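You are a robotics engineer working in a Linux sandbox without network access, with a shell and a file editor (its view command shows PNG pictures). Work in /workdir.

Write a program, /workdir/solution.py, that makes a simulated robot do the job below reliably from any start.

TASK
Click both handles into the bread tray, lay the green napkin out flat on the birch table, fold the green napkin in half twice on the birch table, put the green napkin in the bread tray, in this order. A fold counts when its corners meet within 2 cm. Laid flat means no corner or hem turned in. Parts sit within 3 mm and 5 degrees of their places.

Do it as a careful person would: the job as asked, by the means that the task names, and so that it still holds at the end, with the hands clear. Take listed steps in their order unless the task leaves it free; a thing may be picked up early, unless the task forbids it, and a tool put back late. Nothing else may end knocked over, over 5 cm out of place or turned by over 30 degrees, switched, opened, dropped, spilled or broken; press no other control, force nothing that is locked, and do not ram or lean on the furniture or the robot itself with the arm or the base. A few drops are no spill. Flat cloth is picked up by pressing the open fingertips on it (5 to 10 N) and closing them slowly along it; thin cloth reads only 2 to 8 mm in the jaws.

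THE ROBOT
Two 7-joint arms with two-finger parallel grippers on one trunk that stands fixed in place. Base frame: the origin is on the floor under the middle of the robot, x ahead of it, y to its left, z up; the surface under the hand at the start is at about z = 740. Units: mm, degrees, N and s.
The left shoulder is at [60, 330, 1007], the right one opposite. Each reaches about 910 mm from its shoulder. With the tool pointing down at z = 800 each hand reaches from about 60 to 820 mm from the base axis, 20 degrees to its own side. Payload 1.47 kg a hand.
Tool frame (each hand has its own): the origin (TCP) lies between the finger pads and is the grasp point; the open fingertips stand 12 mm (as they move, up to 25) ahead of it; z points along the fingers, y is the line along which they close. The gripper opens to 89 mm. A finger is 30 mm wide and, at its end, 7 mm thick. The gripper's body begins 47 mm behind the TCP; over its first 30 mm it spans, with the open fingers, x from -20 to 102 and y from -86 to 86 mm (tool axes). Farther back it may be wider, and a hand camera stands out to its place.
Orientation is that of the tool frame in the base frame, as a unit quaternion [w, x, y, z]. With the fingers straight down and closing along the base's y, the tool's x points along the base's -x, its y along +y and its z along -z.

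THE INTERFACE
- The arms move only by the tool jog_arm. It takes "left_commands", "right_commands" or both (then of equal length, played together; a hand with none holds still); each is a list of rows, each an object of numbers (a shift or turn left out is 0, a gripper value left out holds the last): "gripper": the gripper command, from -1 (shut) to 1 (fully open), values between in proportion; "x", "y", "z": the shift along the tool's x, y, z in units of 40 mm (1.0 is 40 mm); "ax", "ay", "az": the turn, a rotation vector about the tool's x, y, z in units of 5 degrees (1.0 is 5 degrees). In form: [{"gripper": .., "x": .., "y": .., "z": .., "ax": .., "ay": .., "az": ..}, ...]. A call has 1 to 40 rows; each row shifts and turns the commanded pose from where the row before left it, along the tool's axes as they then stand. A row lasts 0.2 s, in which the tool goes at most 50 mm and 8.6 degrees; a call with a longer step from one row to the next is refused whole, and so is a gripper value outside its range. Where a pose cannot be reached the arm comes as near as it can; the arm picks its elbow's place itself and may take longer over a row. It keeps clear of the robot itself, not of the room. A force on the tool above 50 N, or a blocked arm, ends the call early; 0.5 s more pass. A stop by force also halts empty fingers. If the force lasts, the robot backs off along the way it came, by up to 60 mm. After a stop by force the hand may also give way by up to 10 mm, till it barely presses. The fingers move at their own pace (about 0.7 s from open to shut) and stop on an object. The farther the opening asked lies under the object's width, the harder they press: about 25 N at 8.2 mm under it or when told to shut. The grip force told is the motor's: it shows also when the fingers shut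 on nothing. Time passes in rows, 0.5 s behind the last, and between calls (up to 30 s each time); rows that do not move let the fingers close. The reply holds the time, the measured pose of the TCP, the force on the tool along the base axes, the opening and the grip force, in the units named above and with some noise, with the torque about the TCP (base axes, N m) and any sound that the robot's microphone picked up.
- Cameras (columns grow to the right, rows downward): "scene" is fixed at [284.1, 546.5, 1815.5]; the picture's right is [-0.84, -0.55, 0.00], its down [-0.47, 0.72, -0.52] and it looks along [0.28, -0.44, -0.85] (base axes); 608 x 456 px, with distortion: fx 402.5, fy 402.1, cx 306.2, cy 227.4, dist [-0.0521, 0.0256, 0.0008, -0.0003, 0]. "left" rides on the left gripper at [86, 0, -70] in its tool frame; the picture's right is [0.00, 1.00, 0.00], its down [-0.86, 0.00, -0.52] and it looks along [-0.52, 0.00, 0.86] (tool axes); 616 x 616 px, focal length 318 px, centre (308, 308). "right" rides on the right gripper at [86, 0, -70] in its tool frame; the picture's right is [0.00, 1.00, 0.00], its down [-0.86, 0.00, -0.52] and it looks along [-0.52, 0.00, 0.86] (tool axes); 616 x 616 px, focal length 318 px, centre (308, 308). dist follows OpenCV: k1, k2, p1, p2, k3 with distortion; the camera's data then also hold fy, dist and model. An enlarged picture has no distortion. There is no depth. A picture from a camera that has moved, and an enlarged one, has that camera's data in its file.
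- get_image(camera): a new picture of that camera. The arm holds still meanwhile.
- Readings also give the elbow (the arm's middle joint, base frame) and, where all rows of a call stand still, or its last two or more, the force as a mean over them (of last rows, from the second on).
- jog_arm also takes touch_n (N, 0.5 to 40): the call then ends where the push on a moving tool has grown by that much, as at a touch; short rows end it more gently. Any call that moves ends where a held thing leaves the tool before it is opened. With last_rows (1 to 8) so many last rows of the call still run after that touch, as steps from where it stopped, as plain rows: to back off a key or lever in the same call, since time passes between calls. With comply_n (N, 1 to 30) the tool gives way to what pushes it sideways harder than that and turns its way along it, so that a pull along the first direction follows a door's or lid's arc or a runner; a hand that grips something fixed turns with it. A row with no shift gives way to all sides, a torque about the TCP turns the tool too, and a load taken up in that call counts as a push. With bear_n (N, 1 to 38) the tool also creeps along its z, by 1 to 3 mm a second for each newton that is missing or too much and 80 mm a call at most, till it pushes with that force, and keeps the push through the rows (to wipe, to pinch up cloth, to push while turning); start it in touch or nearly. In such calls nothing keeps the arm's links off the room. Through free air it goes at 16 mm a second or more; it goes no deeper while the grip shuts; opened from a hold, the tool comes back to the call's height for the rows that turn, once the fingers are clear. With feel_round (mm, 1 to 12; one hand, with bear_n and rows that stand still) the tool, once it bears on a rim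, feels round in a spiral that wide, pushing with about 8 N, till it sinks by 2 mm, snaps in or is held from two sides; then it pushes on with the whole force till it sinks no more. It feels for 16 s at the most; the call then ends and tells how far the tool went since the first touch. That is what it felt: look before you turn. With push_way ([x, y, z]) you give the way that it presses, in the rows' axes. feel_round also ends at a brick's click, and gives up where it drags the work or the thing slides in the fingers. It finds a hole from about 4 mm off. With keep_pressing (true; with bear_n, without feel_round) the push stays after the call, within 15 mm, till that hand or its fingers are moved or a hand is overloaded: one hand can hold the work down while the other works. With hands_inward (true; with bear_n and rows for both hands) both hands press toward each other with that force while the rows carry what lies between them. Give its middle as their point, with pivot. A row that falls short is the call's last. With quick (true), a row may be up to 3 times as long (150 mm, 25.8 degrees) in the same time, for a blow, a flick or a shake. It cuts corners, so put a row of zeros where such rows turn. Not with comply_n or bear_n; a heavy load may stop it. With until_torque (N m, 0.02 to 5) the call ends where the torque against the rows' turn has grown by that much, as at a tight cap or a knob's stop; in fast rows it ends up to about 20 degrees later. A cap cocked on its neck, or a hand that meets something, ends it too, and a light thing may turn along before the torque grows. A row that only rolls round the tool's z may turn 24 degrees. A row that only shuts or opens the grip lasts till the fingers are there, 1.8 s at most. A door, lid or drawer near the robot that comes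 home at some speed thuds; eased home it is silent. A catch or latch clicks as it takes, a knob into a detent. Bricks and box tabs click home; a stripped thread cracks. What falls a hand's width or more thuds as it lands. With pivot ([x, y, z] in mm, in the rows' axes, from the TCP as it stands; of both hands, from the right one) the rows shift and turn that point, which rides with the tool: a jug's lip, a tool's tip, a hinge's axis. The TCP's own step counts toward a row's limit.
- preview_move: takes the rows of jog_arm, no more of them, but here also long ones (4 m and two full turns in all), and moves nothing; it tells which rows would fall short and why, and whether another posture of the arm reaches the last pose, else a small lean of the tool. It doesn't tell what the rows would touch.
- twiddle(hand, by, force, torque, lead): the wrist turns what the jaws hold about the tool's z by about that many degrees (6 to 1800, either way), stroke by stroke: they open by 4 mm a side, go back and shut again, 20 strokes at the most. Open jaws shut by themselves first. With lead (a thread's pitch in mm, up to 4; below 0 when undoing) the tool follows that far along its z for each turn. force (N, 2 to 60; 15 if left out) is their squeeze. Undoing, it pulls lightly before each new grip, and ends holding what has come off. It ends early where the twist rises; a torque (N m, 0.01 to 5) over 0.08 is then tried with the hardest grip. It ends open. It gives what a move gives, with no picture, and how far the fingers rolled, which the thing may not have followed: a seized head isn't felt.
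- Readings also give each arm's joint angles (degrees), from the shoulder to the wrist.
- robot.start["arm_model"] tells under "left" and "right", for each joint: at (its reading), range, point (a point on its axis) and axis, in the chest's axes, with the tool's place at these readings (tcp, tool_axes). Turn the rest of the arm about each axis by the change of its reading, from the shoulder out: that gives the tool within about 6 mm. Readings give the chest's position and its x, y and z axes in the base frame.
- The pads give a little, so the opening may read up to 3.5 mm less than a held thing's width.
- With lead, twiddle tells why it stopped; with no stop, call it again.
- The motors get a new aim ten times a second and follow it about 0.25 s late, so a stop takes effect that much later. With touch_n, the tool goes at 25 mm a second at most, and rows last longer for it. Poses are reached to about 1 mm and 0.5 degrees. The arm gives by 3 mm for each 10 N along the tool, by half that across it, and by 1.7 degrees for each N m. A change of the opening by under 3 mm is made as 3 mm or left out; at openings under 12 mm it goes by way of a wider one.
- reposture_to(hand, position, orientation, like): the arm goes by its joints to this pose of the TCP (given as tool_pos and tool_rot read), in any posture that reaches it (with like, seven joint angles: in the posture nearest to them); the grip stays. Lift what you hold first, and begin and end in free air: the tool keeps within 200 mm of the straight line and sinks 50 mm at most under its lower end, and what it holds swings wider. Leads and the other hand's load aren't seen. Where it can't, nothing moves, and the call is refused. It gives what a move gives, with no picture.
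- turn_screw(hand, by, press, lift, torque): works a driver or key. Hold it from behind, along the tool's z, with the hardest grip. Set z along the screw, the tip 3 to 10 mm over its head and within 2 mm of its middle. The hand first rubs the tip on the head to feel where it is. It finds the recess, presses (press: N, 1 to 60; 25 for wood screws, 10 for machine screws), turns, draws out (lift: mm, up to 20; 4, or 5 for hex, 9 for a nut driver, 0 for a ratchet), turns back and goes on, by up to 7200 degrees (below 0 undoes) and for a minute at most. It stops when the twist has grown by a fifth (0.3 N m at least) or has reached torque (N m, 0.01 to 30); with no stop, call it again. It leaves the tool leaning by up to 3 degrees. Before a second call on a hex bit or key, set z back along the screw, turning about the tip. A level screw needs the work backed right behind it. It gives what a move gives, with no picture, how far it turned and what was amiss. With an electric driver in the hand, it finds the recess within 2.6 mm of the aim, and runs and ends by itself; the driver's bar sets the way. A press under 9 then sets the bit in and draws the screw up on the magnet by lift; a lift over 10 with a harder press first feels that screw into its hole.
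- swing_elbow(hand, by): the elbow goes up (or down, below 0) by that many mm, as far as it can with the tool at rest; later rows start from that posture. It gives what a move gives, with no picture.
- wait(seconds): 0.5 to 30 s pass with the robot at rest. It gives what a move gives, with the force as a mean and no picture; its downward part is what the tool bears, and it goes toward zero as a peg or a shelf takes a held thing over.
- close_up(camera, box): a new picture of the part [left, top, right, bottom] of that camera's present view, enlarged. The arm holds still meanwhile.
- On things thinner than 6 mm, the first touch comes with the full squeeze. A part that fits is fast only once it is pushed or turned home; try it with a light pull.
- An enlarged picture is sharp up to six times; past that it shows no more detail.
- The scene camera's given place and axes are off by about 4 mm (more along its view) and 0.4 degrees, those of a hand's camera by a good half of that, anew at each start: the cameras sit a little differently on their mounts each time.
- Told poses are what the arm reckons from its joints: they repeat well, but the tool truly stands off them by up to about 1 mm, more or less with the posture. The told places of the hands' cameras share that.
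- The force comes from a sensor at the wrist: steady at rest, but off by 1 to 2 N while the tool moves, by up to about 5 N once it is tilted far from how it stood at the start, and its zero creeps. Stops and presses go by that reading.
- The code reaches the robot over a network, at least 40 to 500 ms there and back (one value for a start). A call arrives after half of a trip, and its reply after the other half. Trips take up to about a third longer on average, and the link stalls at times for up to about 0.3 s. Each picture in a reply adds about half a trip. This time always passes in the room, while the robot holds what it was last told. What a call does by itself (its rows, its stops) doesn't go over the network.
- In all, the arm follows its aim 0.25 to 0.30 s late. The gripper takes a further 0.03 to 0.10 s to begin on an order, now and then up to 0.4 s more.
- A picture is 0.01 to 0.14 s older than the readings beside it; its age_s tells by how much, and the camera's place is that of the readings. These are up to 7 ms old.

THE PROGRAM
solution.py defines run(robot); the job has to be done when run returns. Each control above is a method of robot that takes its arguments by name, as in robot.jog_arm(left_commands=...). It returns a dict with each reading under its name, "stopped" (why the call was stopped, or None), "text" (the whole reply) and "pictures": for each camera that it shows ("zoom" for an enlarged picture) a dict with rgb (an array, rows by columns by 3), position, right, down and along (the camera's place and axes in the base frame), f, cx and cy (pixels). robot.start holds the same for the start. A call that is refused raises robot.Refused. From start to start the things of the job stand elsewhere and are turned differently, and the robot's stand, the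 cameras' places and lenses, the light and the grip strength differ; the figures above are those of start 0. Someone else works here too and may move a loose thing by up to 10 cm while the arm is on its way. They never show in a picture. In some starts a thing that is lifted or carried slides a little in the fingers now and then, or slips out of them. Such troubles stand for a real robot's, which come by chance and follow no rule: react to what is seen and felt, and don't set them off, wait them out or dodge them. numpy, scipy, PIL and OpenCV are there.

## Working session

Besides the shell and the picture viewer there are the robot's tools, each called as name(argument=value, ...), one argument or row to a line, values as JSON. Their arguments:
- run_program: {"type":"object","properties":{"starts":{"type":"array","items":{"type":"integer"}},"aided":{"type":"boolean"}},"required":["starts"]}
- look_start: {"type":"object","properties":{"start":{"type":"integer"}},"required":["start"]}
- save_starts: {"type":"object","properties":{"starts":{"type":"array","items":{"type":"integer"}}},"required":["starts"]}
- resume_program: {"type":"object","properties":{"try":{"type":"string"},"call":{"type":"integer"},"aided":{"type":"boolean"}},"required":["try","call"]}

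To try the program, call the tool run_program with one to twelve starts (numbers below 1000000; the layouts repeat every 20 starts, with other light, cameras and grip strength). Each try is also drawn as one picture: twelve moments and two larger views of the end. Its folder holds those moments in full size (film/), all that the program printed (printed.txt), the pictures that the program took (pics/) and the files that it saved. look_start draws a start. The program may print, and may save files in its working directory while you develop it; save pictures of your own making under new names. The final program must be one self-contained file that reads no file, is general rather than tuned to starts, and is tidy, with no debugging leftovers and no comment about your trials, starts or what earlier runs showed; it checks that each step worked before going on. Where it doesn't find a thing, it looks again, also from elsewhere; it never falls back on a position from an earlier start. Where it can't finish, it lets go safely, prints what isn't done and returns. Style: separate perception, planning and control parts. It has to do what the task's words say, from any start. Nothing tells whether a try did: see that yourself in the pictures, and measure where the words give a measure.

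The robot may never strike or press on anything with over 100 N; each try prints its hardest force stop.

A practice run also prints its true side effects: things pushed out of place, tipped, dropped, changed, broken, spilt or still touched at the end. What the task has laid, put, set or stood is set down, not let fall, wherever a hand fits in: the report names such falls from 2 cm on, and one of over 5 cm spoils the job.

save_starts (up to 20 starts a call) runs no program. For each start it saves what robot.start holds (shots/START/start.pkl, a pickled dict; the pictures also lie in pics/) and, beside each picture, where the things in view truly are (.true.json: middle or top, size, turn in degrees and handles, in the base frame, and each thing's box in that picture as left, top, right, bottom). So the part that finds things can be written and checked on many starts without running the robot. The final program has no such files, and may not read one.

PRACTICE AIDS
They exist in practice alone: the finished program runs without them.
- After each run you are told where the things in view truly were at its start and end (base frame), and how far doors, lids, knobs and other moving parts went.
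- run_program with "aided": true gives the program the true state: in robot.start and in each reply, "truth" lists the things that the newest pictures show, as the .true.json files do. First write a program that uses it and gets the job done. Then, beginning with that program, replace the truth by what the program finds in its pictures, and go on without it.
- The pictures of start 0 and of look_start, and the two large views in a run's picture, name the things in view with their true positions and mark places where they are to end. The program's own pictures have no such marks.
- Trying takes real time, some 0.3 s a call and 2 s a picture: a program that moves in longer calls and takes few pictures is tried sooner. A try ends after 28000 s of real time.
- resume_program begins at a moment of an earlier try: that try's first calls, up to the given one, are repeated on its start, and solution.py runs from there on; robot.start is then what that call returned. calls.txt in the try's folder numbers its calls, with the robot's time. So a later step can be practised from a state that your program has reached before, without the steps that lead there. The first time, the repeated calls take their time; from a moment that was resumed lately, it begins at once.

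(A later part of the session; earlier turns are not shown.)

```bash
cd /workdir; ls runs/070_start23 runs/070_start23/pics | head -60; cat parts/11_see_parts.py
```

```text
runs/070_start23:
calls.txt
film
film.png
log.txt
pics
printed.txt
solution.py

runs/070_start23/pics:
000_left.json
000_left.png
000_right.json
000_right.png
000_scene.json
000_scene.png
003_right.json
003_right.png
005_right.json
005_right.png
008_right.json
008_right.png
010_right.json
010_right.png
013_right.json
013_right.png
015_right.json
015_right.png
018_right.json
018_right.png
020_right.json
020_right.png
023_right.json
023_right.png
025_right.json
025_right.png
028_right.json
028_right.png
030_right.json
030_right.png
039_right.json
039_right.png
040_zoom.json
040_zoom.png
054_right.json
054_right.png
057_right.json
057_right.png
059_right.json
059_right.png
062_right.json
062_right.png
064_right.json
064_right.png
067_right.json
067_right.png
069_right.json
069_right.png
072_right.json
072_right.png
def handle_spheres():
    """The handle as spheres (along the bar, across it, toward the pegs, radius)."""
    bend, spheres = 12.5, []
    for side in (-1, 1):
        leg = side * PEG_SPACING / 2
        spheres += [(side * b, 0, 0, 4) for b in np.arange(0, abs(leg) - bend, 1.5)]
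        spheres += [(leg - side * bend * (1 - math.sin(a)), 0, bend * (1 - math.cos(a)), 4)
                    for a in np.linspace(0, math.pi / 2, 14)]
        spheres += [(leg, 0, p, 4) for p in np.arange(bend + 1.5, PEG_TIP - 4, 1.5)]
        rings = ((5., COLLAR - 3), (5., COLLAR - 1), (3., PEG_TIP - 1.4), (2.6, PEG_TIP - 1))
        spheres += [(leg + radius * math.cos(a), radius * math.sin(a), p, 1.)
                    for a in np.linspace(0, 2 * math.pi, 24, endpoint=False) for radius, p in rings]
    return np.array(spheres, float)


WHOLE_HANDLE = handle_spheres()
SEATED_HANDLE = WHOLE_HANDLE[WHOLE_HANDLE[:, 2] + WHOLE_HANDLE[:, 3] < COLLAR + .1]


@dataclass
class Handle:
    """A handle's pose: the middle of its bar and its axes (along the bar, across, to the pegs)."""
    bar: np.ndarray
    axes: np.ndarray
    shape: np.ndarray       # the spheres that can be seen
    miss: float = 0.        # how badly the pose fits the pictures, in mm

    def points(self, local):
        return self.bar + np.asarray(local, float) @ self.axes.T

    def corners(self):
        return self.points([(b, 0, p) for b in (-48, 48) for p in (-6, PEG_TIP + 2)])

    @property
    def tilt(self):
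        return angle_between(self.axes[:, 2], [0, 0, -1])


def seated_handle(xy, level, yaw):
    """A handle that stands on its collars on a level."""
    return Handle(np.r_[xy[:2], level + COLLAR], tool_axes(pose(xy, level, yaw)), SEATED_HANDLE)


def brass_patches(picture):
    """Masks of the brass things, the largest first."""
    soft = cv2.GaussianBlur(picture.rgb.astype(np.float32), (0, 0), .7) + 7.
    gold = np.log(np.sqrt(soft[..., 0] * soft[..., 1]) / soft[..., 2])
    gold -= np.median(gold[picture.wood]) if picture.wood.sum() > 2000 else .45
    brass = ndimage.binary_closing(gold > .27, np.ones((3, 3)))
    labels, count = ndimage.label(ndimage.binary_dilation(brass, iterations=3))     # bridges the glints
    seeds = ndimage.sum(gold > .6, labels, range(1, count + 1))
    return [ndimage.binary_fill_holes(brass & (labels == k + 1)) for k in np.argsort(-seeds) if seeds[k] > 40]


def patch_place(picture, patch, level):
    return picture.on_level(np.argwhere(patch)[:, ::-1], level).mean(0)


class BrassView:
    """The rays that graze the brass in one picture, away from the dark fingers."""

    def __init__(self, picture, patches):
        self.picture = picture
        self.mask = np.any(patches, 0) if patches else np.zeros(picture.rgb.shape[:2], bool)
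        self.gaps = cv2.distanceTransform((~self.mask).astype(np.uint8), cv2.DIST_L2, 3)
        darkest = ndimage.minimum_filter(picture.brightness, 5)
        lit = darkest > .2 * np.percentile(picture.brightness, 80)
        pixels = np.vstack([np.argwhere(np.diff(self.mask, axis=0) & lit[1:])[:, ::-1] + [0, .5],
                            np.argwhere(np.diff(self.mask, axis=1) & lit[:, 1:])[:, ::-1] + [.5, 0]])
        rays = picture.rays(np.random.default_rng(0).permutation(pixels)[:400])
        self.rays = rays / np.linalg.norm(rays, axis=1, keepdims=True)

    def clearance(self, handle):
        """How far each ray passes from the handle's surface."""
        centres = handle.points(handle.shape[:, :3]) - self.picture.position
        aside = np.sqrt(np.maximum((centres ** 2).sum(1) - (self.rays @ centres.T) ** 2, 0))
        return (aside - handle.shape[:, 3]).min(1)

    def share_seen(self, handle):
        """The share of the handle that falls on brass."""
        points = handle.points(handle.shape[handle.shape[:, 3] == 4, :3])
        gaps = ndimage.map_coordinates(self.gaps, self.picture.pixels(points)[:, ::-1].T, order=0, cval=1e3)
        return float(np.mean(gaps * distance(handle.bar, self.picture.position) / self.picture.focal < 3.))


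def view_near(picture, guess, reach=14.):
    """The view of the brass that lies within reach of a guess."""
    views = [BrassView(picture, [patch]) for patch in brass_patches(picture)]
    view = BrassView(picture, [v.mask for v in views if len(v.rays) and np.mean(v.clearance(guess) < reach) > .25])
    view.rays = view.rays[view.clearance(guess) < reach]
    return view


def fit_handle(views, guess, shift=(20., 20., 20.), turn=(20., 20., 20.), rounds=30, scales=(6., 1.5, .5)):
    """The pose near the guess that fits the views; shift and turn say how sure the guess is."""
    spread = np.r_[shift, turn, .3]     # the last is how much too thin the brass looks

    def moved(x):
        turned = guess.axes @ Rotation.from_rotvec(x[3:6], degrees=True).as_matrix()
        return Handle(guess.bar + guess.axes @ x[:3], turned, guess.shape)

    def misses(x):
        return np.concatenate([view.clearance(moved(x)) for view in views]) + x[6]

    def residuals(x, scale):
        miss = misses(x)
        return np.r_[np.sign(miss) * np.sqrt(np.log1p((miss / scale) ** 2)), 2 * x / spread]

    x = np.zeros(7)
    if sum(len(view.rays) for view in views) < 40:
        return Handle(guess.bar, guess.axes, guess.shape, math.inf)
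    for scale in scales:
        x = least_squares(residuals, x, args=(scale,), x_scale=np.minimum(spread, 1.), max_nfev=rounds, xtol=1e-4).x
    handle = moved(x)
    unseen = 1 - np.mean([view.share_seen(handle) for view in views])
    miss = np.clip(misses(x), -5., 5.)
    handle.miss = float(np.mean(np.maximum(miss, -miss / 3)) + 5 * unseen)
    return handle


def seated_in(picture, patch, level):
    """The handle that the patch shows, if it stands on its collars on this level."""
    middle, along, _ = fit_line(picture.on_level(np.argwhere(patch)[:, ::-1], level + COLLAR - 8))
    guess = seated_handle(middle, level, heading(along))
    handle = fit_handle([BrassView(picture, [patch])], guess, (20, 20, 1.5), (1, 1, 20))
    return handle if handle.miss < .8 else None


def held_handle(picture, tcp, axes):
    """The handle whose bar is in the fingers; it may have slid along them."""
    guesses = [Handle(tcp + slid * axes[:, 2], axes, WHOLE_HANDLE) for slid in (0., 8., 16.)]
    view = view_near(picture, guesses[1])
    return min((fit_handle([view], guess, (12, 3, 8), (10, 2, .6), scales=(2., .5)) for guess in guesses),
               key=lambda handle: handle.miss)


def loose_handle(views):
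    """The pose of a handle that lies or stands in any way, from views of it alone."""
    spots = [(view.picture.position, unit(view.rays.mean(0))) for view in views]
    planes = [np.eye(3) - np.outer(ray, ray) for _, ray in spots]
    middle = np.linalg.solve(sum(planes), sum(plane @ eye for plane, (eye, _) in zip(planes, spots)))
    guesses = [tool_axes(pose(middle, 0, yaw, lean * direction(yaw + 90)))
               for lean, yaws in ((90, range(0, 360, 30)), (0, range(0, 180, 30))) for yaw in yaws]
    fits = [fit_handle(views, Handle(middle - 20 * axes[:, 2], axes, WHOLE_HANDLE), (30, 30, 30), (60, 60, 60), 12)
            for axes in guesses]
    return fit_handle(views, min(fits, key=lambda handle: handle.miss))


@dataclass
class Tray:
    """The tray's middle, and the direction from its right end wall to its left one."""
    middle: np.ndarray
    along: np.ndarray

    def socket(self, end):
        """The middle between the two holes of the right (-1) or left (1) end wall."""
        return self.middle + end * SOCKET_OFFSET * self.along

    def local(self, xy):
        """A place as seen from the middle: toward the left end wall, and toward the near wall."""
        return (np.asarray(xy)[..., :2] - self.middle) @ np.c_[self.along, left_of(self.along)]

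    def depth(self, xy):
        """How far a place lies inside the tray's outline (below 0: outside)."""
        return (np.array(TRAY_SIZE) / 2 - np.abs(self.local(xy))).min(-1)


def find_tray(picture, near, reach=220.):
    """The dark rectangle of the tray's size within reach of a place, or None."""
    light = np.log(picture.brightness)
    half = np.array(TRAY_SIZE) / 2

    def search(middle, angles, reach, step):
        best = (-1., None)
        offsets = np.arange(-reach - half[0] - 20, reach + half[0] + 20, step)
        u, v = np.meshgrid(offsets, offsets, indexing="ij")
        for angle in angles:
            along = direction(angle)
            xy = middle + u[..., None] * along + v[..., None] * left_of(along)
            top = picture.sample(light, xy, RIM)
            sides = []
            for k in (0, 1):
                for side in (1, -1):
                    rim, near_out, far_out = (np.roll(top, -side * round((half[k] + out) / step), k)
                                              for out in (-4, 4, 18))
                    rise = np.clip(near_out - rim, 0, .45) - np.clip(far_out - near_out, 0, .3) * (far_out > 0)
                    sides.append(ndimage.uniform_filter1d(rise * (rim > 0), int(2 * half[1 - k] / step), axis=1 - k))
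            score = np.mean(sides, 0) * (np.maximum(abs(u), abs(v)) <= reach)
            peak = np.unravel_index(np.argmax(score), score.shape)
            if score[peak] > best[0]:
                best = (score[peak], Tray(xy[peak], along))
        return best

    _, rough = search(np.asarray(near, float), np.arange(50., 131., 2.), reach, 3.)
    score, tray = search(rough.middle, heading(rough.along) + np.arange(-2., 2.1, .5), 8., 1.)
    return tray if score > .11 else None


def find_hole(picture, near, reach):
    """The pixel of the dark hole in the rim within reach of a place, or None."""
    step = .25
    offsets = np.arange(-reach - 8, reach + 8, step)
    xy = near + np.dstack(np.meshgrid(offsets, offsets, indexing="ij"))
    light = np.log(picture.sample(picture.brightness, xy, RIM) + 1.)
    radius = np.hypot(*np.meshgrid(*[np.arange(-7, 7.1, step)] * 2))
    disc, ring = radius < 3.8, (radius > 5.4) & (radius < 7.)
    score = cv2.filter2D(light, -1, (ring / ring.sum() - disc / disc.sum()).astype(np.float32))
    score[np.linalg.norm(xy - near, axis=2) > reach] = 0
    peak = np.unravel_index(np.argmax(score), score.shape)
    away = np.linalg.norm(xy - xy[peak], axis=2)
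    inside, around = np.median(light[away < 3]), np.percentile(light[(away > 5.4) & (away < 7)], 30)
    if around - inside < .35:
        return None
    weight = np.clip((np.exp(around) - np.exp(light)) / (np.exp(around) - np.exp(inside)) * 3 - 1, 0, 1) * (away < 6)
    return picture.pixels(np.r_[(xy * weight[..., None]).sum((0, 1)) / weight.sum(), RIM])


def find_socket(picture, middle, across, reach=24.):
    """The middle (x, y, z) and direction of the pair of holes near a place, or None.

    The holes' known spacing gives their distance from the camera."""
    pixels = [find_hole(picture, middle + side * PEG_SPACING / 2 * across, reach) for side in (-1, 1)]
    if any(p is None for p in pixels):
        return None
    holes = np.c_[picture.on_level(pixels, RIM), [RIM, RIM]]
    scale = PEG_SPACING / distance(*holes)
    if abs(scale - 1) > .06:
        return None
    return picture.position + scale * (holes.mean(0) - picture.position), unit((holes[1] - holes[0])[:2])
```

```bash
cd /workdir; python3 - <<'E'
from PIL import Image
ims=[Image.open(p).convert('RGB').resize((500,500)) for p in ['runs/070_start23/pics/054_right.png','runs/070_start23/pics/057_right.png','runs/070_start23/pics/005_right.png']]
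import glob
l=sorted(glob.glob('runs/070_start27/pics/*right.png'))
print([x[-13:] for x in l])
ims+=[Image.open(p).convert('RGB').resize((500,500)) for p in (l[-2],l[-1],l[2])]
m=Image.new('RGB',(1500,1000))
for i,im in enumerate(ims): m.paste(im,(i%3*500,i//3*500))
m.save('tmp/m.png')
E
cat runs/070_start23/pics/057_right.json | head -c 600; head -8 runs/070_start23/log.txt | cut -c1-150
```

```text
['000_right.png', '003_right.png', '005_right.png', '008_right.png', '010_right.png', '013_right.png', '015_right.png', '018_right.png', '020_right.png', '029_right.png', '044_right.png', '047_right.png', '049_right.png', '052_right.png', '054_right.png', '057_right.png', '059_right.png', '062_right.png', '064_right.png', '067_right.png', '069_right.png', '072_right.png', '074_right.png', '077_right.png', '079_right.png', '082_right.png']
{"position": [600.7, -528.2, 951.0], "right": [-0.9936, -0.1133, 0.0042], "down": [-0.0947, 0.8492, 0.5195], "along": [-0.0624, 0.5157, -0.8544], "f": 317.9, "cx": 308.0, "cy": 308.0, "age_s": 0.076}    #1 t=5.2 jog_arm  | r [415.1, -410.3, 1110.3, 180.2, 14.9, -0.1] F[-0.1, 0.0, 0.1] M[0.0, -0.01, 0.0] g88.8/0 T [[503,154,741],[540,271,742],[533,
    #3 t=9.6 jog_arm  | r [602.7, -564.3, 881.8, 96.5, 0.4, 0.1] F[-0.1, -0.1, 0.1] M[0.01, -0.01, -0.01] g29.5/0 T [[503,154,741],[540,271,742],[533,
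> did fetch_standing False t=9
    #5 t=13.6 jog_arm  | r [416.6, -408.6, 1108.9, 179.7, 15.1, -0.0] F[-0.1, -0.3, 0.3] M[0.04, 0.0, 0.01] g88.8/0 T [[503,154,741],[540,271,742],[53
    #7 t=17.3 jog_arm  | r [603.4, -565.0, 880.7, 96.3, 0.1, 0.3] F[0.3, 0.1, 0.2] M[-0.04, 0.04, 0.0] g29.5/0 T [[503,154,741],[540,271,742],[533,302
> did fetch_standing False t=17
    #9 t=20.4 jog_arm  | r [413.7, -409.4, 1109.1, 180.0, 15.2, -0.3] F[-0.1, 0.0, -0.3] M[0.0, -0.03, 0.0] g88.8/0 T [[503,154,741],[540,271,742],[53
    #11 t=23.9 jog_arm  | r [605.0, -564.1, 881.0, 96.5, 0.4, 0.4] F[0.2, -0.1, 0.7] M[0.01, 0.03, 0.0] g29.5/0 T [[503,154,741],[540,271,742],[533,30
```

View /workdir/tmp/m.png

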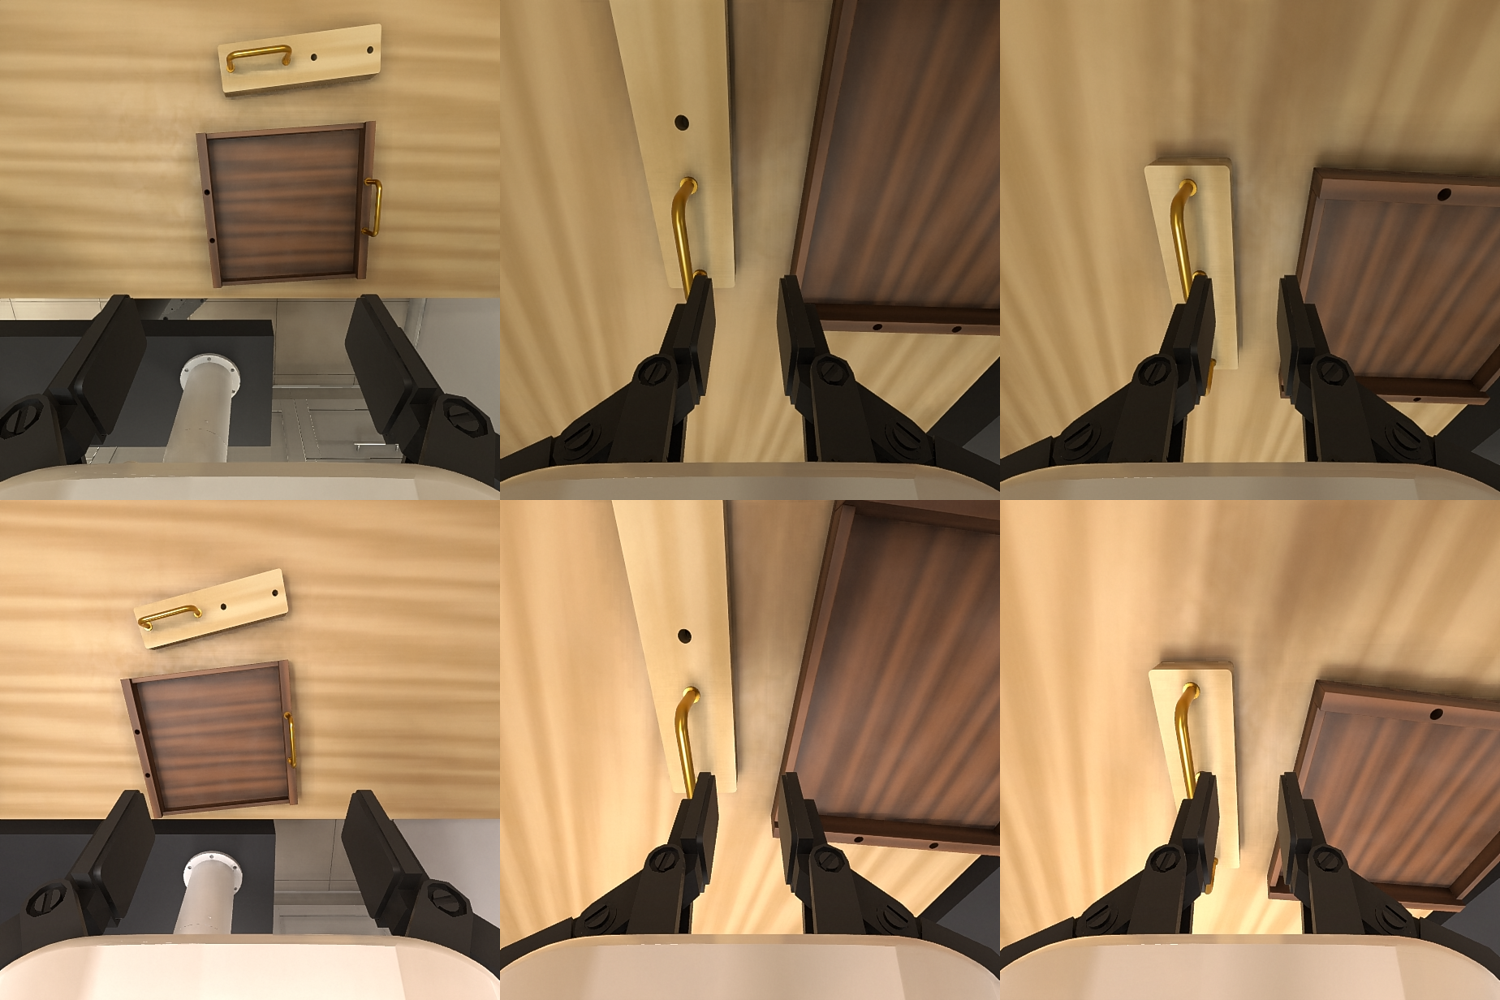

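```bash
cd /workdir; cat parts/00_head.py parts/10_see.py parts/12_see_cloth.py; ls dev; cat dev/mk.sh
```

```text
"""Fit two handles to a bread tray, then flatten, fold and put away a napkin.

The file has five parts: geometry, perception (pictures to measurements),
planning (measurements to poses), control (poses to motion) and the job.
Lengths are in mm, angles in degrees, all in the robot's base frame.
"""
import itertools
import math
import re
from dataclasses import dataclass

import cv2
import numpy as np
from scipy import ndimage
from scipy.optimize import least_squares
from scipy.spatial.transform import Rotation

HANDS = ("left", "right")
SHOULDER = {"left": np.array([60., 330., 1007.]), "right": np.array([60., -330., 1007.])}
CAMERA_IN_TOOL = np.array([86., 0., -70.])
FULL_OPENING = 88.9
FINGERTIP = 24.5        # how far the nearly shut fingertips stand ahead of the TCP
TABLE = 740.

NAPKIN = 350.           # side of the napkin
TRAY_SIZE = (272., 256.)
TRAY_FLOOR, RIM = 748., 772.
SOCKET_OFFSET = 128.5   # from the tray's middle to the holes of an end wall
PEG_SPACING = 80.
COLLAR, PEG_TIP = 41., 59.      # below the axis of a handle's bar
BLOCK_TOP = 766.


class Trouble(Exception):
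    """A step that cannot be finished."""


# ---------------------------------------------------------------- geometry
# A pose is [x, y, z, yaw, lean_x, lean_y]. The yaw is not wrapped, so that it
# tells where the wrist is in its range; at 180 the hand camera is on the far
# side. The lean is the fingers' tilt from straight down, as a vector.

def unit(v):
    v = np.asarray(v, float)
    return v / max(np.linalg.norm(v), 1e-9)


def heading(v):
    return math.degrees(math.atan2(v[1], v[0]))


def direction(degrees):
    return np.array([math.cos(math.radians(degrees)), math.sin(math.radians(degrees))])


def left_of(v):
    return np.array([-v[1], v[0]])


def nearest_turn(angle, target, period=360.):
    return angle + period * round((target - angle) / period)


def angle_between(a, b):
    return math.degrees(math.acos(np.clip(unit(a) @ unit(b), -1., 1.)))


def distance(a, b):
    return float(np.linalg.norm(np.asarray(a, float) - b))


def pose(xy, z, yaw, lean=(0., 0.)):
    return np.array([xy[0], xy[1], z, yaw, lean[0], lean[1]], float)


def lean_matrix(lean):
    return Rotation.from_rotvec([lean[1], -lean[0], 0.], degrees=True).as_matrix()


def tool_axes(p):
    turn = Rotation.from_euler("z", p[3], degrees=True).as_matrix()
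    return lean_matrix(p[4:6]) @ turn @ np.diag([-1., 1., -1.])


def pose_of(place, axes, near_yaw):
    """The pose with these tool axes, its yaw as near as can be to a given one."""
    lean = unit(axes[:2, 2]) * angle_between(axes[:, 2], [0, 0, -1])
    yaw = heading(-(lean_matrix(lean).T @ axes)[:, 0])
    return pose(place, place[2], nearest_turn(yaw, near_yaw), lean)


def fit_line(points):
    """Middle, direction (first point to last) and largest miss of a line fit."""
    middle = points.mean(0)
    along = np.linalg.svd(points - middle, full_matrices=False)[2][0]
    if along @ (points[-1] - points[0]) < 0:
        along = -along
    return middle, along, float(np.abs((points - middle) @ left_of(along)).max())


def crossing(p, u, q, v):
    """Where the line through p along u meets the line through q along v."""
    across = u @ left_of(v)
    return p + u * ((q - p) @ left_of(v)) / across if abs(across) > 1e-3 else (p + q) / 2


# -------------------------------------------------------------- perception

class Picture:
    """A hand camera's picture with its geometry and colour measures."""

    def __init__(self, data):
        self.rgb = np.asarray(data["rgb"])
        self.position = np.array(data["position"], float)
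        self.axes = np.array([data["right"], data["down"], data["along"]], float)
        self.focal = data["f"]
        self.centre = np.array([data["cx"], data["cy"]]) - .5
        soft = cv2.GaussianBlur(self.rgb.astype(np.float32), (0, 0), 1.) + 4.
        self.brightness = soft.mean(2)
        self.green = np.log(soft[..., 1] / soft[..., 0])
        self.yellow = np.log(soft[..., 1] / soft[..., 2])
        self.wood = (self.yellow > .22) & (self.green < -.07) & (self.green > -.4)
        lit = self.wood & (self.brightness > 90)
        self.wood_green = float(np.median(self.green[lit])) if lit.sum() > 2000 else -.21

    def pixels(self, points):
        local = (np.asarray(points, float) - self.position) @ self.axes.T
        return self.centre + self.focal * local[..., :2] / np.maximum(local[..., 2:], 1e-3)

    def rays(self, pixels):
        flat = (np.asarray(pixels, float) - self.centre) / self.focal
        return np.concatenate([flat, np.ones_like(flat[..., :1])], -1) @ self.axes

    def on_level(self, pixels, z):
        rays = self.rays(pixels)
        scale = (z - self.position[2]) / np.minimum(rays[..., 2:], -1e-3)
        return self.position[:2] + scale * rays[..., :2]

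    def sample(self, image, xy, z):
        """The image's values at the places xy on the level z (0 outside it)."""
        xy = np.asarray(xy, float)
        uv = self.pixels(np.concatenate([xy, np.full_like(xy[..., :1], z)], -1))
        return ndimage.map_coordinates(image.astype(np.float32), [uv[..., 1], uv[..., 0]], order=1)


def cloth_mask(picture):
    """Pixels of the largest green patch, or None."""
    excess = picture.green - picture.wood_green
    sure = (excess > .29) & (picture.yellow > .1) & (picture.brightness > 25)
    sure = ndimage.binary_opening(sure, iterations=2)
    if sure.sum() < 150:
        return None
    excess -= max(np.median(excess[sure]) - .42, 0.)        # on a ground that is redder than the table
    likely = (excess > .14) & (excess + picture.yellow > .31) & (picture.brightness > 18)
    likely &= ndimage.distance_transform_edt(~sure) < picture.focal / 18
    likely = ndimage.binary_opening(ndimage.binary_closing(np.pad(likely, 3, "edge"), iterations=2))[3:-3, 3:-3]
    labels, count = ndimage.label(likely)
    if not count:
        return None
    sizes = ndimage.sum(sure, labels, range(1, count + 1))
    return ndimage.binary_fill_holes(labels == 1 + np.argmax(sizes))


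@dataclass
class Corner:
    """A point of the cloth's outline that juts out."""
    index: int              # place along the outline
    tip: np.ndarray
    ahead: np.ndarray       # directions of the two edges that leave the tip
    back: np.ndarray
    run_ahead: float        # how far these edges stay straight
    run_back: float
    angle: float
    blunt: float            # how far the outline stays short of the tip
    crease: float           # strength of the folds seen near the tip
    clean: float            # 0 to 1: how like a bare, single corner it looks

    @property
    def inward(self):
        return unit(self.ahead + self.back)


class Cloth:
    """The napkin's outline on the table, one point a millimetre, anticlockwise."""

    def __init__(self, picture, mask, level=TABLE + 1):
        self.picture, self.mask, self.level = picture, mask, level
        contours, _ = cv2.findContours(mask.astype(np.uint8), cv2.RETR_EXTERNAL, cv2.CHAIN_APPROX_NONE)
        pixels = max(contours, key=len)[:, 0].astype(float)
        points = picture.on_level(ndimage.gaussian_filter1d(pixels, 1.2, axis=0, mode="wrap"), level)
        if cv2.contourArea(points.astype(np.float32), oriented=True) < 0:
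            points = points[::-1]
        closed = np.vstack([points, points[:1]])
        run = np.r_[0, np.cumsum(np.linalg.norm(np.diff(closed, axis=0), axis=1))]
        steps = np.arange(0, run[-1], 1.)
        self.outline = np.column_stack([np.interp(steps, run, closed[:, k]) for k in (0, 1)])
        moments = cv2.moments(self.outline.astype(np.float32))
        self.area = moments["m00"]
        self.middle = np.array([moments["m10"], moments["m01"]]) / max(self.area, 1.)
        self.creases = self._crease_image()
        self.corners = self._find_corners()

    def span(self, first, last):
        step = 1 if last >= first else -1
        return self.outline[np.arange(first, last + step, step) % len(self.outline)]

    def depth(self, xy):
        """How far the place lies inside the outline (below 0: outside)."""
        return cv2.pointPolygonTest(self.outline.astype(np.float32), (float(xy[0]), float(xy[1])), True)

    def tip_width(self, corner, inward):
        """How wide the outermost 2 mm of the outline are at a corner."""
        depths = (self.outline - corner) @ inward
        return float(np.ptp(self.outline[depths < depths.min() + 2] @ left_of(inward)))

    def crease_near(self, tip, ahead, back, reach):
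        """The strength of the folds seen within reach of a corner."""
        a, b = np.meshgrid(np.arange(reach), np.arange(reach))
        patch = (tip + a[..., None] * ahead + b[..., None] * back)[np.hypot(a, b) < reach]
        return float(np.percentile(self.picture.sample(self.creases, patch, self.level), 98))

    def _crease_image(self):
        """Change of log brightness per mm inside the cloth."""
        pixel = distance(self.picture.position, np.r_[self.middle, self.level]) / self.picture.focal
        inner = ndimage.binary_erosion(self.mask, iterations=int(3 + 3.5 / pixel))
        slope = ndimage.gaussian_gradient_magnitude(np.log(self.picture.brightness), .8 / pixel)
        return slope / pixel * inner

    def _straight_run(self, index, step):
        for length in range(30, int(NAPKIN) + 20, 10):
            if fit_line(self.span(index + 4 * step, index + length * step))[2] > 2.5 + length / 80:
                return length - 10.
        return NAPKIN

    def _find_corners(self):
        ahead = np.roll(self.outline, -14, 0) - self.outline
        back = np.roll(self.outline, 14, 0) - self.outline
        inner = np.degrees(np.arctan2(ahead[:, 0] * back[:, 1] - ahead[:, 1] * back[:, 0],
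                                      (ahead * back).sum(1))) % 360
        inner = ndimage.gaussian_filter1d(inner, 1., mode="wrap")
        peaks = (inner == ndimage.minimum_filter1d(inner, 25, mode="wrap")) & (inner < 150)
        return [self._describe(int(i)) for i in np.flatnonzero(peaks)]

    def _describe(self, index):
        p, ahead, miss_ahead = fit_line(self.span(index + 4, index + 26))
        q, back, miss_back = fit_line(self.span(index - 4, index - 26))
        tip = crossing(p, ahead, q, back)
        blunt = float(np.linalg.norm(self.span(index - 8, index + 8) - tip, axis=1).min())
        if blunt > 4:
            tip = self.outline[index]
        angle = angle_between(ahead, back)
        crease = self.crease_near(tip, ahead, back, 45.)
        flaws = np.array([(angle - 90) / 16, max(blunt - 1.3, 0) / 1.5,
                          max(max(miss_ahead, miss_back) - .8, 0) / 1.5, min(max(crease - .02, 0) / .04, 1.4)])
        return Corner(index, tip, ahead, back, self._straight_run(index, 1), self._straight_run(index, -1),
                      angle, blunt, crease, float(1 / (1 + flaws @ flaws)))


class Quad:
    """The four straight sides that fit the cloth's outline best.

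    Its corners run anticlockwise: near right, far right, far left, near left."""

    def __init__(self, cloth):
        box = cv2.boxPoints(cv2.minAreaRect(cloth.outline.astype(np.float32))).astype(float)
        box = np.array(sorted(box, key=lambda corner: heading(corner - box.mean(0))))
        lines, self.waves = [], []
        for a, b in zip(box, np.roll(box, -1, 0)):
            along = unit(b - a)
            local = (cloth.outline - a) @ np.c_[along, left_of(along)] / distance(a, b)
            beside = (abs(local[:, 0] - .5) < .36) & ((cloth.outline - box.mean(0)) @ left_of(along) < 0)
            points = cloth.outline[beside] if beside.sum() > 10 else np.array([a, b])
            fit = cv2.fitLine(points.astype(np.float32), cv2.DIST_HUBER, 0, .01, .01).ravel().astype(float)
            lines.append((fit[2:], fit[:2]))
            self.waves.append(float(np.abs((points - fit[2:]) @ left_of(fit[:2])).max()))
        self.corners = np.array([crossing(*lines[k - 1], *lines[k]) for k in range(4)])
        self.sides = np.linalg.norm(np.roll(self.corners, -1, 0) - self.corners, axis=1)
        self.gaps = np.array([-cloth.depth(corner) for corner in self.corners])
        self.tips = np.array([cloth.tip_width(self.corners[k], unit(sum(self.hems(k)))) for k in range(4)])
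        self.middle = self.corners.mean(0)
        self.creases = np.array([cloth.crease_near(self.corners[k], *self.hems(k), 55. + 2 * np.clip(gap, 0, 60))
                                 for k, gap in enumerate(self.gaps)])
        u, v = (share[..., None] for share in np.meshgrid(*[np.linspace(.14, .86, 130)] * 2))
        a, b, c, d = self.corners
        inside = (1 - v) * (a + u * (b - a)) + v * (d + u * (c - d))
        self.bulge = float(np.percentile(cloth.picture.sample(cloth.creases, inside, cloth.level), 99))

    def hems(self, k):
        """Directions from a corner to the next one and to the one before."""
        return unit(self.corners[(k + 1) % 4] - self.corners[k]), unit(self.corners[k - 1] - self.corners[k])

    def flawed_corners(self, slack):
        """The corners that are turned in: too short, blunt or creased."""
        return [k for k in range(4) if self.gaps[k] > (slack if self.tips[k] < 16 else 5.5) or self.creases[k] > .03]

    def is_rectangle(self, size, slack):
        """Whether the outline is that of a rectangle of this depth and width."""
        misses = self.sides.reshape(2, 2) - size
        return abs(misses.mean(0)).max() < slack and max(abs(misses).max(), *self.waves) < slack + 5


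def edge_offset(picture, mask, tip, along, inward, stretch, reach=22.):
    """How far inward of its expected line the cloth's edge runs beside a corner, or None."""
    across = np.arange(-reach, reach + 6, .5)
    xy = tip + np.arange(*stretch, 2.)[:, None, None] * along + across[:, None] * inward
    inside = picture.sample(mask, xy, TABLE + 2) > .5
    usable = inside.any(1) & ~inside[:, 0]
    return float(np.median(across[inside.argmax(1)][usable])) if usable.mean() > .6 else None


def corner_near(picture, tip, along, inward):
    """The square corner of the cloth near an expected one, or None; along and inward are its hems."""
    mask = cloth_mask(picture)
    for _ in range(2):
        if mask is None:
            return None
        offsets = [edge_offset(picture, mask, tip, along, inward, (8, 38)),
                   edge_offset(picture, mask, tip, inward, along, (14, 44))]
        if None in offsets:
            return None
        tip = tip + offsets[0] * inward + offsets[1] * along
    return tip


def cloth_left(picture, place, out, along):
    """Whether cloth still lies on the table where an edge was taken up."""
    mask = cloth_mask(picture)
    a, b = np.meshgrid(np.arange(-8., 56., 2.), np.arange(-5., 29., 2.))
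    xy = place + a[..., None] * along + b[..., None] * out
    return mask is not None and picture.sample(mask, xy, TABLE + 2).mean() > .1


def finger_offset(picture, tcp, axes):
    """How far to the tool's side the picture shows the fingers, against where they are."""
    offsets = np.arange(-70., 70.1, .25)
    shifts = []
    for ahead in (4., 7., 10.):
        uv = picture.pixels(tcp + np.c_[np.full_like(offsets, 15.), offsets, np.full_like(offsets, ahead)] @ axes.T)
        light = np.log(ndimage.map_coordinates(picture.brightness, uv[:, ::-1].T, order=1))
        steps = np.gradient(ndimage.gaussian_filter1d(light, 1.))
        mirrored = np.correlate(steps, -steps[::-1], "same")
        shifts.append(offsets[np.argmax(mirrored * (abs(offsets) < 12))] / 2)
    return float(np.median(shifts))


base.py
brief.py
brief.sh
common.py
e1.py
e10.py
e11.py
e12.py
e13.py
e14.py
e15.py
e16.py
e17.py
e18.py
e19.py
e2.py
e20.py
e21.py
e22.py
e23.py
e24.py
e25.py
e26.py
e27.py
e28.py
e29.py
e3.py
e30.py
e31.py
e32.py
e33.py
e34.py
e35.py
e36.py
e37.py
e38.py
e39.py
e4.py
e40.py
e41.py
e42.py
e43.py
e5.py
e6.py
e7.py
e8.py
e9.py
ed.py
flaws.py
folds.py
grips.py
h1.py
h2.py
last.py
last.sh
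layers.py
lib.py
mk.sh
mock.py
mock2.py
mont.py
n1.py
old
pics.py
rej.py
sheet.py
shim.py
shim2.py
shim3.py
show.sh
sn.py
snaps.py
t1.py
t2.py
t3.py
t4.py
t5.py
t6.py
t7.py
t8.py
t9.py
t_col.py
x1.py
zoomc.py
#!/bin/bash
# mk.sh FILES... : parts + files + shims (+ $EXTRA)
cd /workdir; cat parts/[0-5]*.py "$@" dev/shim.py dev/shim2.py dev/shim3.py $EXTRA > solution.py; python3 -c "import ast;ast.parse(open('solution.py').read());import solution"; date
```

```bash
cd /workdir; cat parts/20_plan.py parts/21_plan_cloth.py
```

```text
# ---------------------------------------------------------------- planning

REACH = 628.            # farthest that the wrist may be from the shoulder


def wrist_distance(hand, p):
    along = tool_axes(p)[:, 2]
    offset = p[:3] - 247. * along - SHOULDER[hand]
    height = offset @ along
    return math.hypot(height, np.linalg.norm(offset - height * along) - 76.)


def outward(hand, xy):
    return unit(np.asarray(xy[:2], float) - SHOULDER[hand][:2])


def easy_yaw(hand, xy):
    """The yaw in the middle of the wrist's range."""
    return 180. + heading(outward(hand, xy))


def backed_off(p, by):
    """The pose drawn back along its fingers."""
    return np.r_[p[:3] - by * tool_axes(p)[:, 2], p[3:]]


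def leaned_to_reach(hand, p, ahead=0.):
    """The pose (of a point so far ahead of the TCP) tilted outward, just enough for the arm to get there."""
    p = p.copy()
    for _ in range(50):
        if wrist_distance(hand, backed_off(p, ahead)) <= REACH + 10:
            break
        p[4:6] += outward(hand, p)
    return p


def rows_needed(a, b, step, turn):
    swing = math.degrees(Rotation.from_matrix(tool_axes(a).T @ tool_axes(b)).magnitude())
    return max(1, math.ceil(distance(a[:3], b[:3]) / step), math.ceil(max(distance(a[3:], b[3:]), swing) / turn))


def paths_in_step(routes, step, turn):
    """Each hand's poses row by row along its route, all of them passing their stops together."""
    paths = {hand: route[:1] for hand, route in routes.items()}
    for k in range(max(map(len, routes.values())) - 1):
        legs = {hand: (r[min(k, len(r) - 1)], r[min(k + 1, len(r) - 1)]) for hand, r in routes.items()}
        count = max(rows_needed(a, b, step, turn) for a, b in legs.values())
        for hand, (a, b) in legs.items():
            paths[hand] += [a + (b - a) * (i + 1) / count for i in range(count)]
    return paths


def remaining(paths, poses, step, turn):
    """What is left of the paths for hands that were stopped at these poses."""
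    misses = sum(np.linalg.norm(np.array(path) - poses[hand], axis=1) for hand, path in paths.items())
    following = min(np.argmin(misses) + 1, len(misses) - 1)
    return paths_in_step({hand: [poses[hand], *path[following:]] for hand, path in paths.items()}, step, turn)


def viewing_pose(hand, xy, away, yaw=None, tilt=0.):
    """A pose from which the hand camera sees xy above its fingers, as steeply as it can."""
    yaw = easy_yaw(hand, xy) if yaw is None else yaw
    side = -direction(yaw)
    while True:
        p = pose(xy, TABLE, yaw, side * (15. + tilt))
        ray = lean_matrix(side * tilt) @ [0., 0., -1.]
        p[:3] -= away * ray + tool_axes(p) @ CAMERA_IN_TOOL
        if wrist_distance(hand, p) < REACH - 8 or tilt > 45:
            return p
        tilt += 3.


def bar_grip(handle, near_yaw, depth=2.):
    """The pose that grips the middle of a handle's bar from its back."""
    options = [pose_of(handle.bar + depth * handle.axes[:, 2], handle.axes * [side, side, 1], near_yaw)
               for side in (1, -1)]
    return min(options, key=lambda p: abs(p[3] - near_yaw))


def seating_pose(tcp, axes, handle, middle, across, near_yaw):
    """The tool's pose at which the held handle stands on its collars over a pair of holes."""
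    goal = seated_handle(middle, middle[2], heading(across))
    if goal.axes[:, 0] @ handle.axes[:, 0] < 0:
        goal.axes = goal.axes * [-1, -1, 1]
    turn = goal.axes @ handle.axes.T
    return pose_of(goal.bar + turn @ (tcp - handle.bar), turn @ axes, near_yaw)


def lying_grips(handle):
    """Places on a lying handle for the fingertips, each with the line along which they close."""
    legs = [(handle.points([side * PEG_SPACING / 2, 0, 24]), handle.axes[:2, 0]) for side in (1, -1)]
    return [(handle.bar, handle.axes[:2, 2])] + legs


WORK = np.array([460., 110.])   # where the middle of the flat napkin belongs
FLAP = 30.                      # how much of an edge is gathered between the pads
LAYER = .78                     # thickness of the cloth under a fingertip
FINGER = 7.                     # thickness of a fingertip
INSET = 13.                     # from a side hem to the middle of the fingers
ROLL = 34.                      # how far the hands lean apart to carry the folded napkin
BULGE = .045                    # the strongest crease within a napkin that lies flat


def finger_reach(opening):
    """How far the fingertips stand ahead of the TCP."""
    return float(np.interp(opening, [5, 20, 40, 60, 75, 89], [24.1, 24.7, 23.6, 20.6, 16.6, 11.8]))


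@dataclass
class Pinch:
    """One fingertip stays on the cloth at the anchor while the other slides up to it."""
    anchor: np.ndarray
    out: np.ndarray         # from the anchor toward the sliding finger
    width: float
    near_yaw: float
    step: float = 0.        # how much lower the sliding fingertip stands, beside a stack of layers
    level: float = TABLE

    @property
    def yaw(self):
        return nearest_turn(heading(self.out) + 90, self.near_yaw, 180)

    def pose(self, opening, height=2.):
        tilt = math.degrees(self.step / (max(opening, 8.) + FINGER))
        p = pose(self.anchor, self.level + height, self.yaw, -tilt * self.out)
        axes = tool_axes(p)
        p[:3] += axes[:, 1] * np.sign(axes[:2, 1] @ self.out) * opening / 2 - axes[:, 2] * finger_reach(opening)
        return p

    def sliding_share(self, force, moment):
        """The part of a press that the sliding fingertip bears, from the load on the tool (N, N mm)."""
        moment = moment - np.cross([0., 0., -finger_reach(self.width)], force)
        return .5 + left_of(moment) @ self.out / max(force[2], 4.) / (self.width + FINGER)

    def suits(self, hand, tray):
        """Whether the hand gets there, clear of the trunk and of the tray."""
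        p = self.pose(self.width)
        return (wrist_distance(hand, p) < REACH + 14 and abs(p[3] - easy_yaw(hand, p)) < 160 and p[0] > 215
                and tray.local(p)[0] > TRAY_SIZE[0] / 2 + 55)


def edge_pinch(tip, hem, side, near_yaw, layers=1, margin=10.):
    """Turns up the cloth's edge beside a corner, from which a hem and a side lead away."""
    inward = left_of(hem) * np.sign(left_of(hem) @ side)
    return Pinch(tip + INSET * hem + FLAP * inward, -inward, FLAP + margin, near_yaw, layers * LAYER)


def tip_pinch(tip, inward, near_yaw, layers=1):
    """Gathers a corner along a line that leads inward from it."""
    return Pinch(tip + 36 * inward, -inward, 44., near_yaw, layers * LAYER)


def middle_pinch(cloth, tray):
    """A hand, and its pinch amid the cloth, as far from the tray's walls as can be."""
    places = (cloth.outline[::8, None] + np.linspace(.1, 1, 10)[:, None] * (cloth.middle - cloth.outline[::8, None]))
    place = max(places.reshape(-1, 2), key=lambda xy: min(abs(tray.depth(xy)), 90) + min(cloth.depth(xy), 30) * 2)
    hand = "left" if place[1] > 0 else "right"
    level = TRAY_FLOOR if tray.depth(place) > 0 else TABLE
    return hand, Pinch(place - 28 * direction(0), direction(0), 56., 180., 0., level)


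def flap_stroke(foot, way, yaw, raised):
    """Irons a flap flat, from behind the place where it was let go this much over the table."""
    return Pinch(foot - (38 - raised) * way, way, 70. + .7 * raised, yaw, -1.)


def corner_stroke(hand, quad, k):
    """Irons a corner outward, from behind whatever lies turned over on it."""
    inward = unit(sum(quad.hems(k)))
    depth = max(55., 2 * quad.gaps[k] + 30)
    return Pinch(quad.corners[k] + depth * inward, -inward, min(85., depth + 3), easy_yaw(hand, quad.corners[k]))


def abreast(middle, z, spacing, yaws, lean=0.):
    """Poses of both hands side by side, leaning forward as given and as their reach asks."""
    return {hand: leaned_to_reach(hand, pose((middle[0], middle[1] + side * spacing / 2), z, yaws[hand], (lean, 0.)))
            for hand, side in zip(HANDS, (1, -1))}


def hanging_level(drop):
    return TABLE + FINGERTIP + drop


def stops_inward(drop):
    """The hands' stops (x, y, z, lean) that lay a cloth of this length down beyond them."""
    x, y, top = *WORK, hanging_level(drop) + 24
    return [(x + 230, y, top, 0), (x + 195, y, top - 45, 0), (x - 75, y, 800, 0), (x - 145, y, 771, 0)]


def stops_outward(drop):
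    """The stops that lay it down before the hands, once the table's near edge has combed out its lower hem."""
    level, (x, y) = hanging_level(drop) - 55, WORK + [NAPKIN / 2 - FLAP, 0]
    return [(178, y, level + 80, -20), (178, y, level, -20), (300, y, level, -7), (370, y, level, 0),
            (x - 50, y, 800, 0), (x, y, 771, 0)]


def by_hand(legs):
    return {hand: [leg[hand] for leg in legs] for hand in HANDS}


@dataclass
class Pair:
    """Two corners at the ends of one hem, one for each hand."""
    pinches: dict
    turn: float             # brings the hem abreast of the robot
    flips: bool             # whether the napkin is turned over when it is laid down again

    def suits(self, tray):
        return all(pinch.suits(hand, tray) for hand, pinch in self.pinches.items())


def pair_on(first, second):
    """The pair on the hem that runs anticlockwise between two corners (tip, next hem, last hem)."""
    along = second[0] - first[0]
    flips = along @ direction(65) < 0
    ends = [first, (second[0], second[2], second[1])]
    turn = nearest_turn(90 - heading(-along if flips else along), 0)
    pinches = {}
    for hand, yaw, (tip, hem, side) in zip(HANDS, (90 - turn, 270 - turn), ends if flips else ends[::-1]):
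        if abs(yaw - easy_yaw(hand, tip)) > 152:
            yaw = nearest_turn(yaw, easy_yaw(hand, tip), 180)
        pinches[hand] = edge_pinch(tip, hem, side, yaw)
    return Pair(pinches, turn, flips)


def best_pair(cloth, tray, sideways):
    """The neighbouring corners that look most like bare ones (on request only those of a side hem), or None."""
    best, best_score = None, -np.inf
    for first, second in itertools.permutations(cloth.corners, 2):
        along, run = second.tip - first.tip, (second.index - first.index) % len(cloth.outline)
        if not (250 < np.linalg.norm(along) < NAPKIN + 15 and run < NAPKIN + 35
                and max(angle_between(first.ahead, along), angle_between(second.back, -along)) < 35):
            continue
        pair = pair_on(*[(corner.tip, corner.ahead, corner.back) for corner in (first, second)])
        bare = min(first.clean, second.clean) + .3 * max(first.clean, second.clean)
        short = np.clip(NAPKIN - 4 - np.linalg.norm(along), 0, 30)
        score = bare - short / 45 - abs(pair.turn) / 900 + .4 * pair.flips
        if score > best_score and pair.suits(tray) and (abs(pair.turn) > 45 or not sideways):
            best, best_score = pair, score
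    return best


def flipping_pair(quad, tray, sideways):
    """The pair on the near or the left hem of the spread napkin, or None."""
    pair = pair_on(*[(quad.corners[k], *quad.hems(k)) for k in ((2, 3) if sideways else (3, 0))])
    return pair if pair.suits(tray) else None


def outer_corners(cloth):
    """The corners of a heap, the barest and farthest out first."""
    return sorted(cloth.corners, key=lambda corner: -corner.clean - distance(corner.tip, cloth.middle) / 500)


def trailing_corners(cloth, held):
    """The corners that trail to the right of the place where the cloth is held, the farthest first."""
    corners = [corner for corner in cloth.corners if corner.tip[1] < held[1] - 160]
    return sorted(corners, key=lambda corner: -corner.clean - distance(corner.tip, held) / 60)


def neighbouring_corners(cloth, held):
    """The corners that may be one hem away from the place where the cloth is held."""
    corners = [corner for corner in cloth.corners if 240 < distance(corner.tip, held) < NAPKIN + 10]
    return sorted(corners, key=lambda corner: -corner.clean - corner.tip[0] / 150)


def corner_pinch(hand, corner, toward=None):
    """A pinch along the hem that leads toward a place, else along the straighter one."""
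    hems = [(corner.ahead, corner.back), (corner.back, corner.ahead)]
    if toward is None and corner.run_back > corner.run_ahead:
        hems.reverse()
    if toward is not None and (corner.back - corner.ahead) @ (toward - corner.tip) > 0:
        hems.reverse()
    if corner.clean < .2:
        return tip_pinch(corner.tip, corner.inward, easy_yaw(hand, corner.tip))
    return edge_pinch(corner.tip, *hems[0], easy_yaw(hand, corner.tip))


def reachable_pinch(hand, corners, tray, toward=None):
    """A pinch at the first of these corners that the hand gets to, or None."""
    pinches = (corner_pinch(hand, corner, toward) for corner in corners)
    return next((pinch for pinch in pinches if pinch.suits(hand, tray)), None)


@dataclass
class Fold:
    """For each hand, the number of the corner that it takes and of the one that it lays it on."""
    starts: dict
    ends: dict
    layers: int
    layered: tuple          # the hand whose corner consists of loose layers
    left_share: float       # the left hand's share of a difference in the two hems' lengths
    landing: float          # how far beyond the fingers' goal the carried edge comes to lie
    size: tuple             # depth and width of the result

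    def hems(self, quad):
        """For each hand, the directions from its corner to the other hand's and to its goal."""
        return {hand: tuple(unit(quad.corners[k] - quad.corners[self.starts[hand]])
                            for k in (self.starts[other], self.ends[hand])) for hand, other in (HANDS, HANDS[::-1])}

    def pinch(self, quad, hand, tip, margin):
        hem, side = self.hems(quad)[hand]
        return edge_pinch(tip, hem, side, nearest_turn(heading(hem), easy_yaw(hand, tip)), self.layers, margin)


QUARTER = (NAPKIN / 2 + 2, NAPKIN / 2 + 2)
FOLDS = [Fold({"right": 3, "left": 2}, {"right": 0, "left": 1}, 1, (), .5, 23., (NAPKIN + 2, NAPKIN / 2 + 2)),
         Fold({"right": 1, "left": 2}, {"right": 0, "left": 3}, 2, ("right",), 1., 32., QUARTER)]


def fold_goals(fold, pinches, targets):
    """The hands' poses that bring the carried edge onto the one between the targets, with its hem and way."""
    hem = unit(targets["right"] - targets["left"])
    way = -left_of(hem) * np.sign(left_of(hem) @ pinches["left"].out)
    spacing = distance(pinches["left"].anchor, pinches["right"].anchor) - 1
    spare = distance(targets["left"], targets["right"]) - 2 * INSET - spacing
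    left = targets["left"] + (INSET + fold.left_share * spare) * hem - fold.landing * way
    return {hand: pose(left + along * hem, TABLE + FINGERTIP + 7, nearest_turn(heading(hem), pinches[hand].yaw, 180))
            for hand, along in zip(HANDS, (0, spacing))}, hem, way


def fold_pose(start, end, share):
    """The hand's pose at a share of its way over a fold: up at 45 degrees, and down again."""
    rise = min(share, 1 - share) * distance(start[:2], end[:2]) + 8 * math.sin(math.pi * share)
    between = start + share * (end - start)
    return pose(between, end[2] + rise, between[3])


def spine_pinch(hand, quad):
    """Gathers one end of the last fold, slanted so that the napkin hangs flat once the hands lean apart."""
    k = {"right": 1, "left": 2}[hand]
    spine, side = quad.hems(k) if hand == "right" else quad.hems(k)[::-1]
    inward = np.c_[side, spine] @ direction(ROLL)
    return tip_pinch(quad.corners[k], unit(inward), 180., 4)


def leaning_apart(hand, xy, z, yaw, along):
    """The pose with its fingertips at a place, and its wrist away from the other hand on this line."""
    lean = -ROLL * along if hand == "left" else ROLL * along
    return backed_off(leaned_to_reach(hand, pose(xy, z, yaw, lean), FINGERTIP), FINGERTIP)


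def curtain(middle, along, spacing, stops):
    """Both hands' poses with the folded napkin hanging between them, at stops (beyond the middle, z)."""
    return {hand: [leaning_apart(hand, middle + side * spacing / 2 * along - beyond * left_of(along), z,
                                 nearest_turn(heading(along), yaw, 180), along) for beyond, z in stops]
            for hand, side, yaw in zip(HANDS, (1, -1), (90, 270))}


LIFTING = [(-5, 790), (-40, 860), (-60, 985)]
OVER_TRAY = [(-140, 985)]
INTO_TRAY = [(-140, 902), (-70, 880), (0, 842), (45, 802), (68, 776)]      # the near rim combs the layers straight


def tray_line(tray):
    """The line of the hands over the tray: along it, unless that would bring the left arm behind the right one."""
    return direction(min(heading(tray.along), 84.))


def is_spread(quad, slack):
    """Whether the whole napkin lies open where both hands can work on it."""
    skew = nearest_turn(heading(quad.corners[1] - quad.corners[0]), 0)
    return quad.is_rectangle((NAPKIN + 2, NAPKIN + 2), slack) and abs(skew) < 9 and distance(quad.middle, WORK + 5) < 34


def is_well_folded(quad, size):
    return quad.is_rectangle(size, 12.) and quad.gaps.max() < 16 and quad.bulge < BULGE


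def lies_in_tray(quad, tray):
    return quad.is_rectangle(QUARTER, 18.) and quad.bulge < 1.5 * BULGE and tray.depth(quad.corners).min() > -5
```

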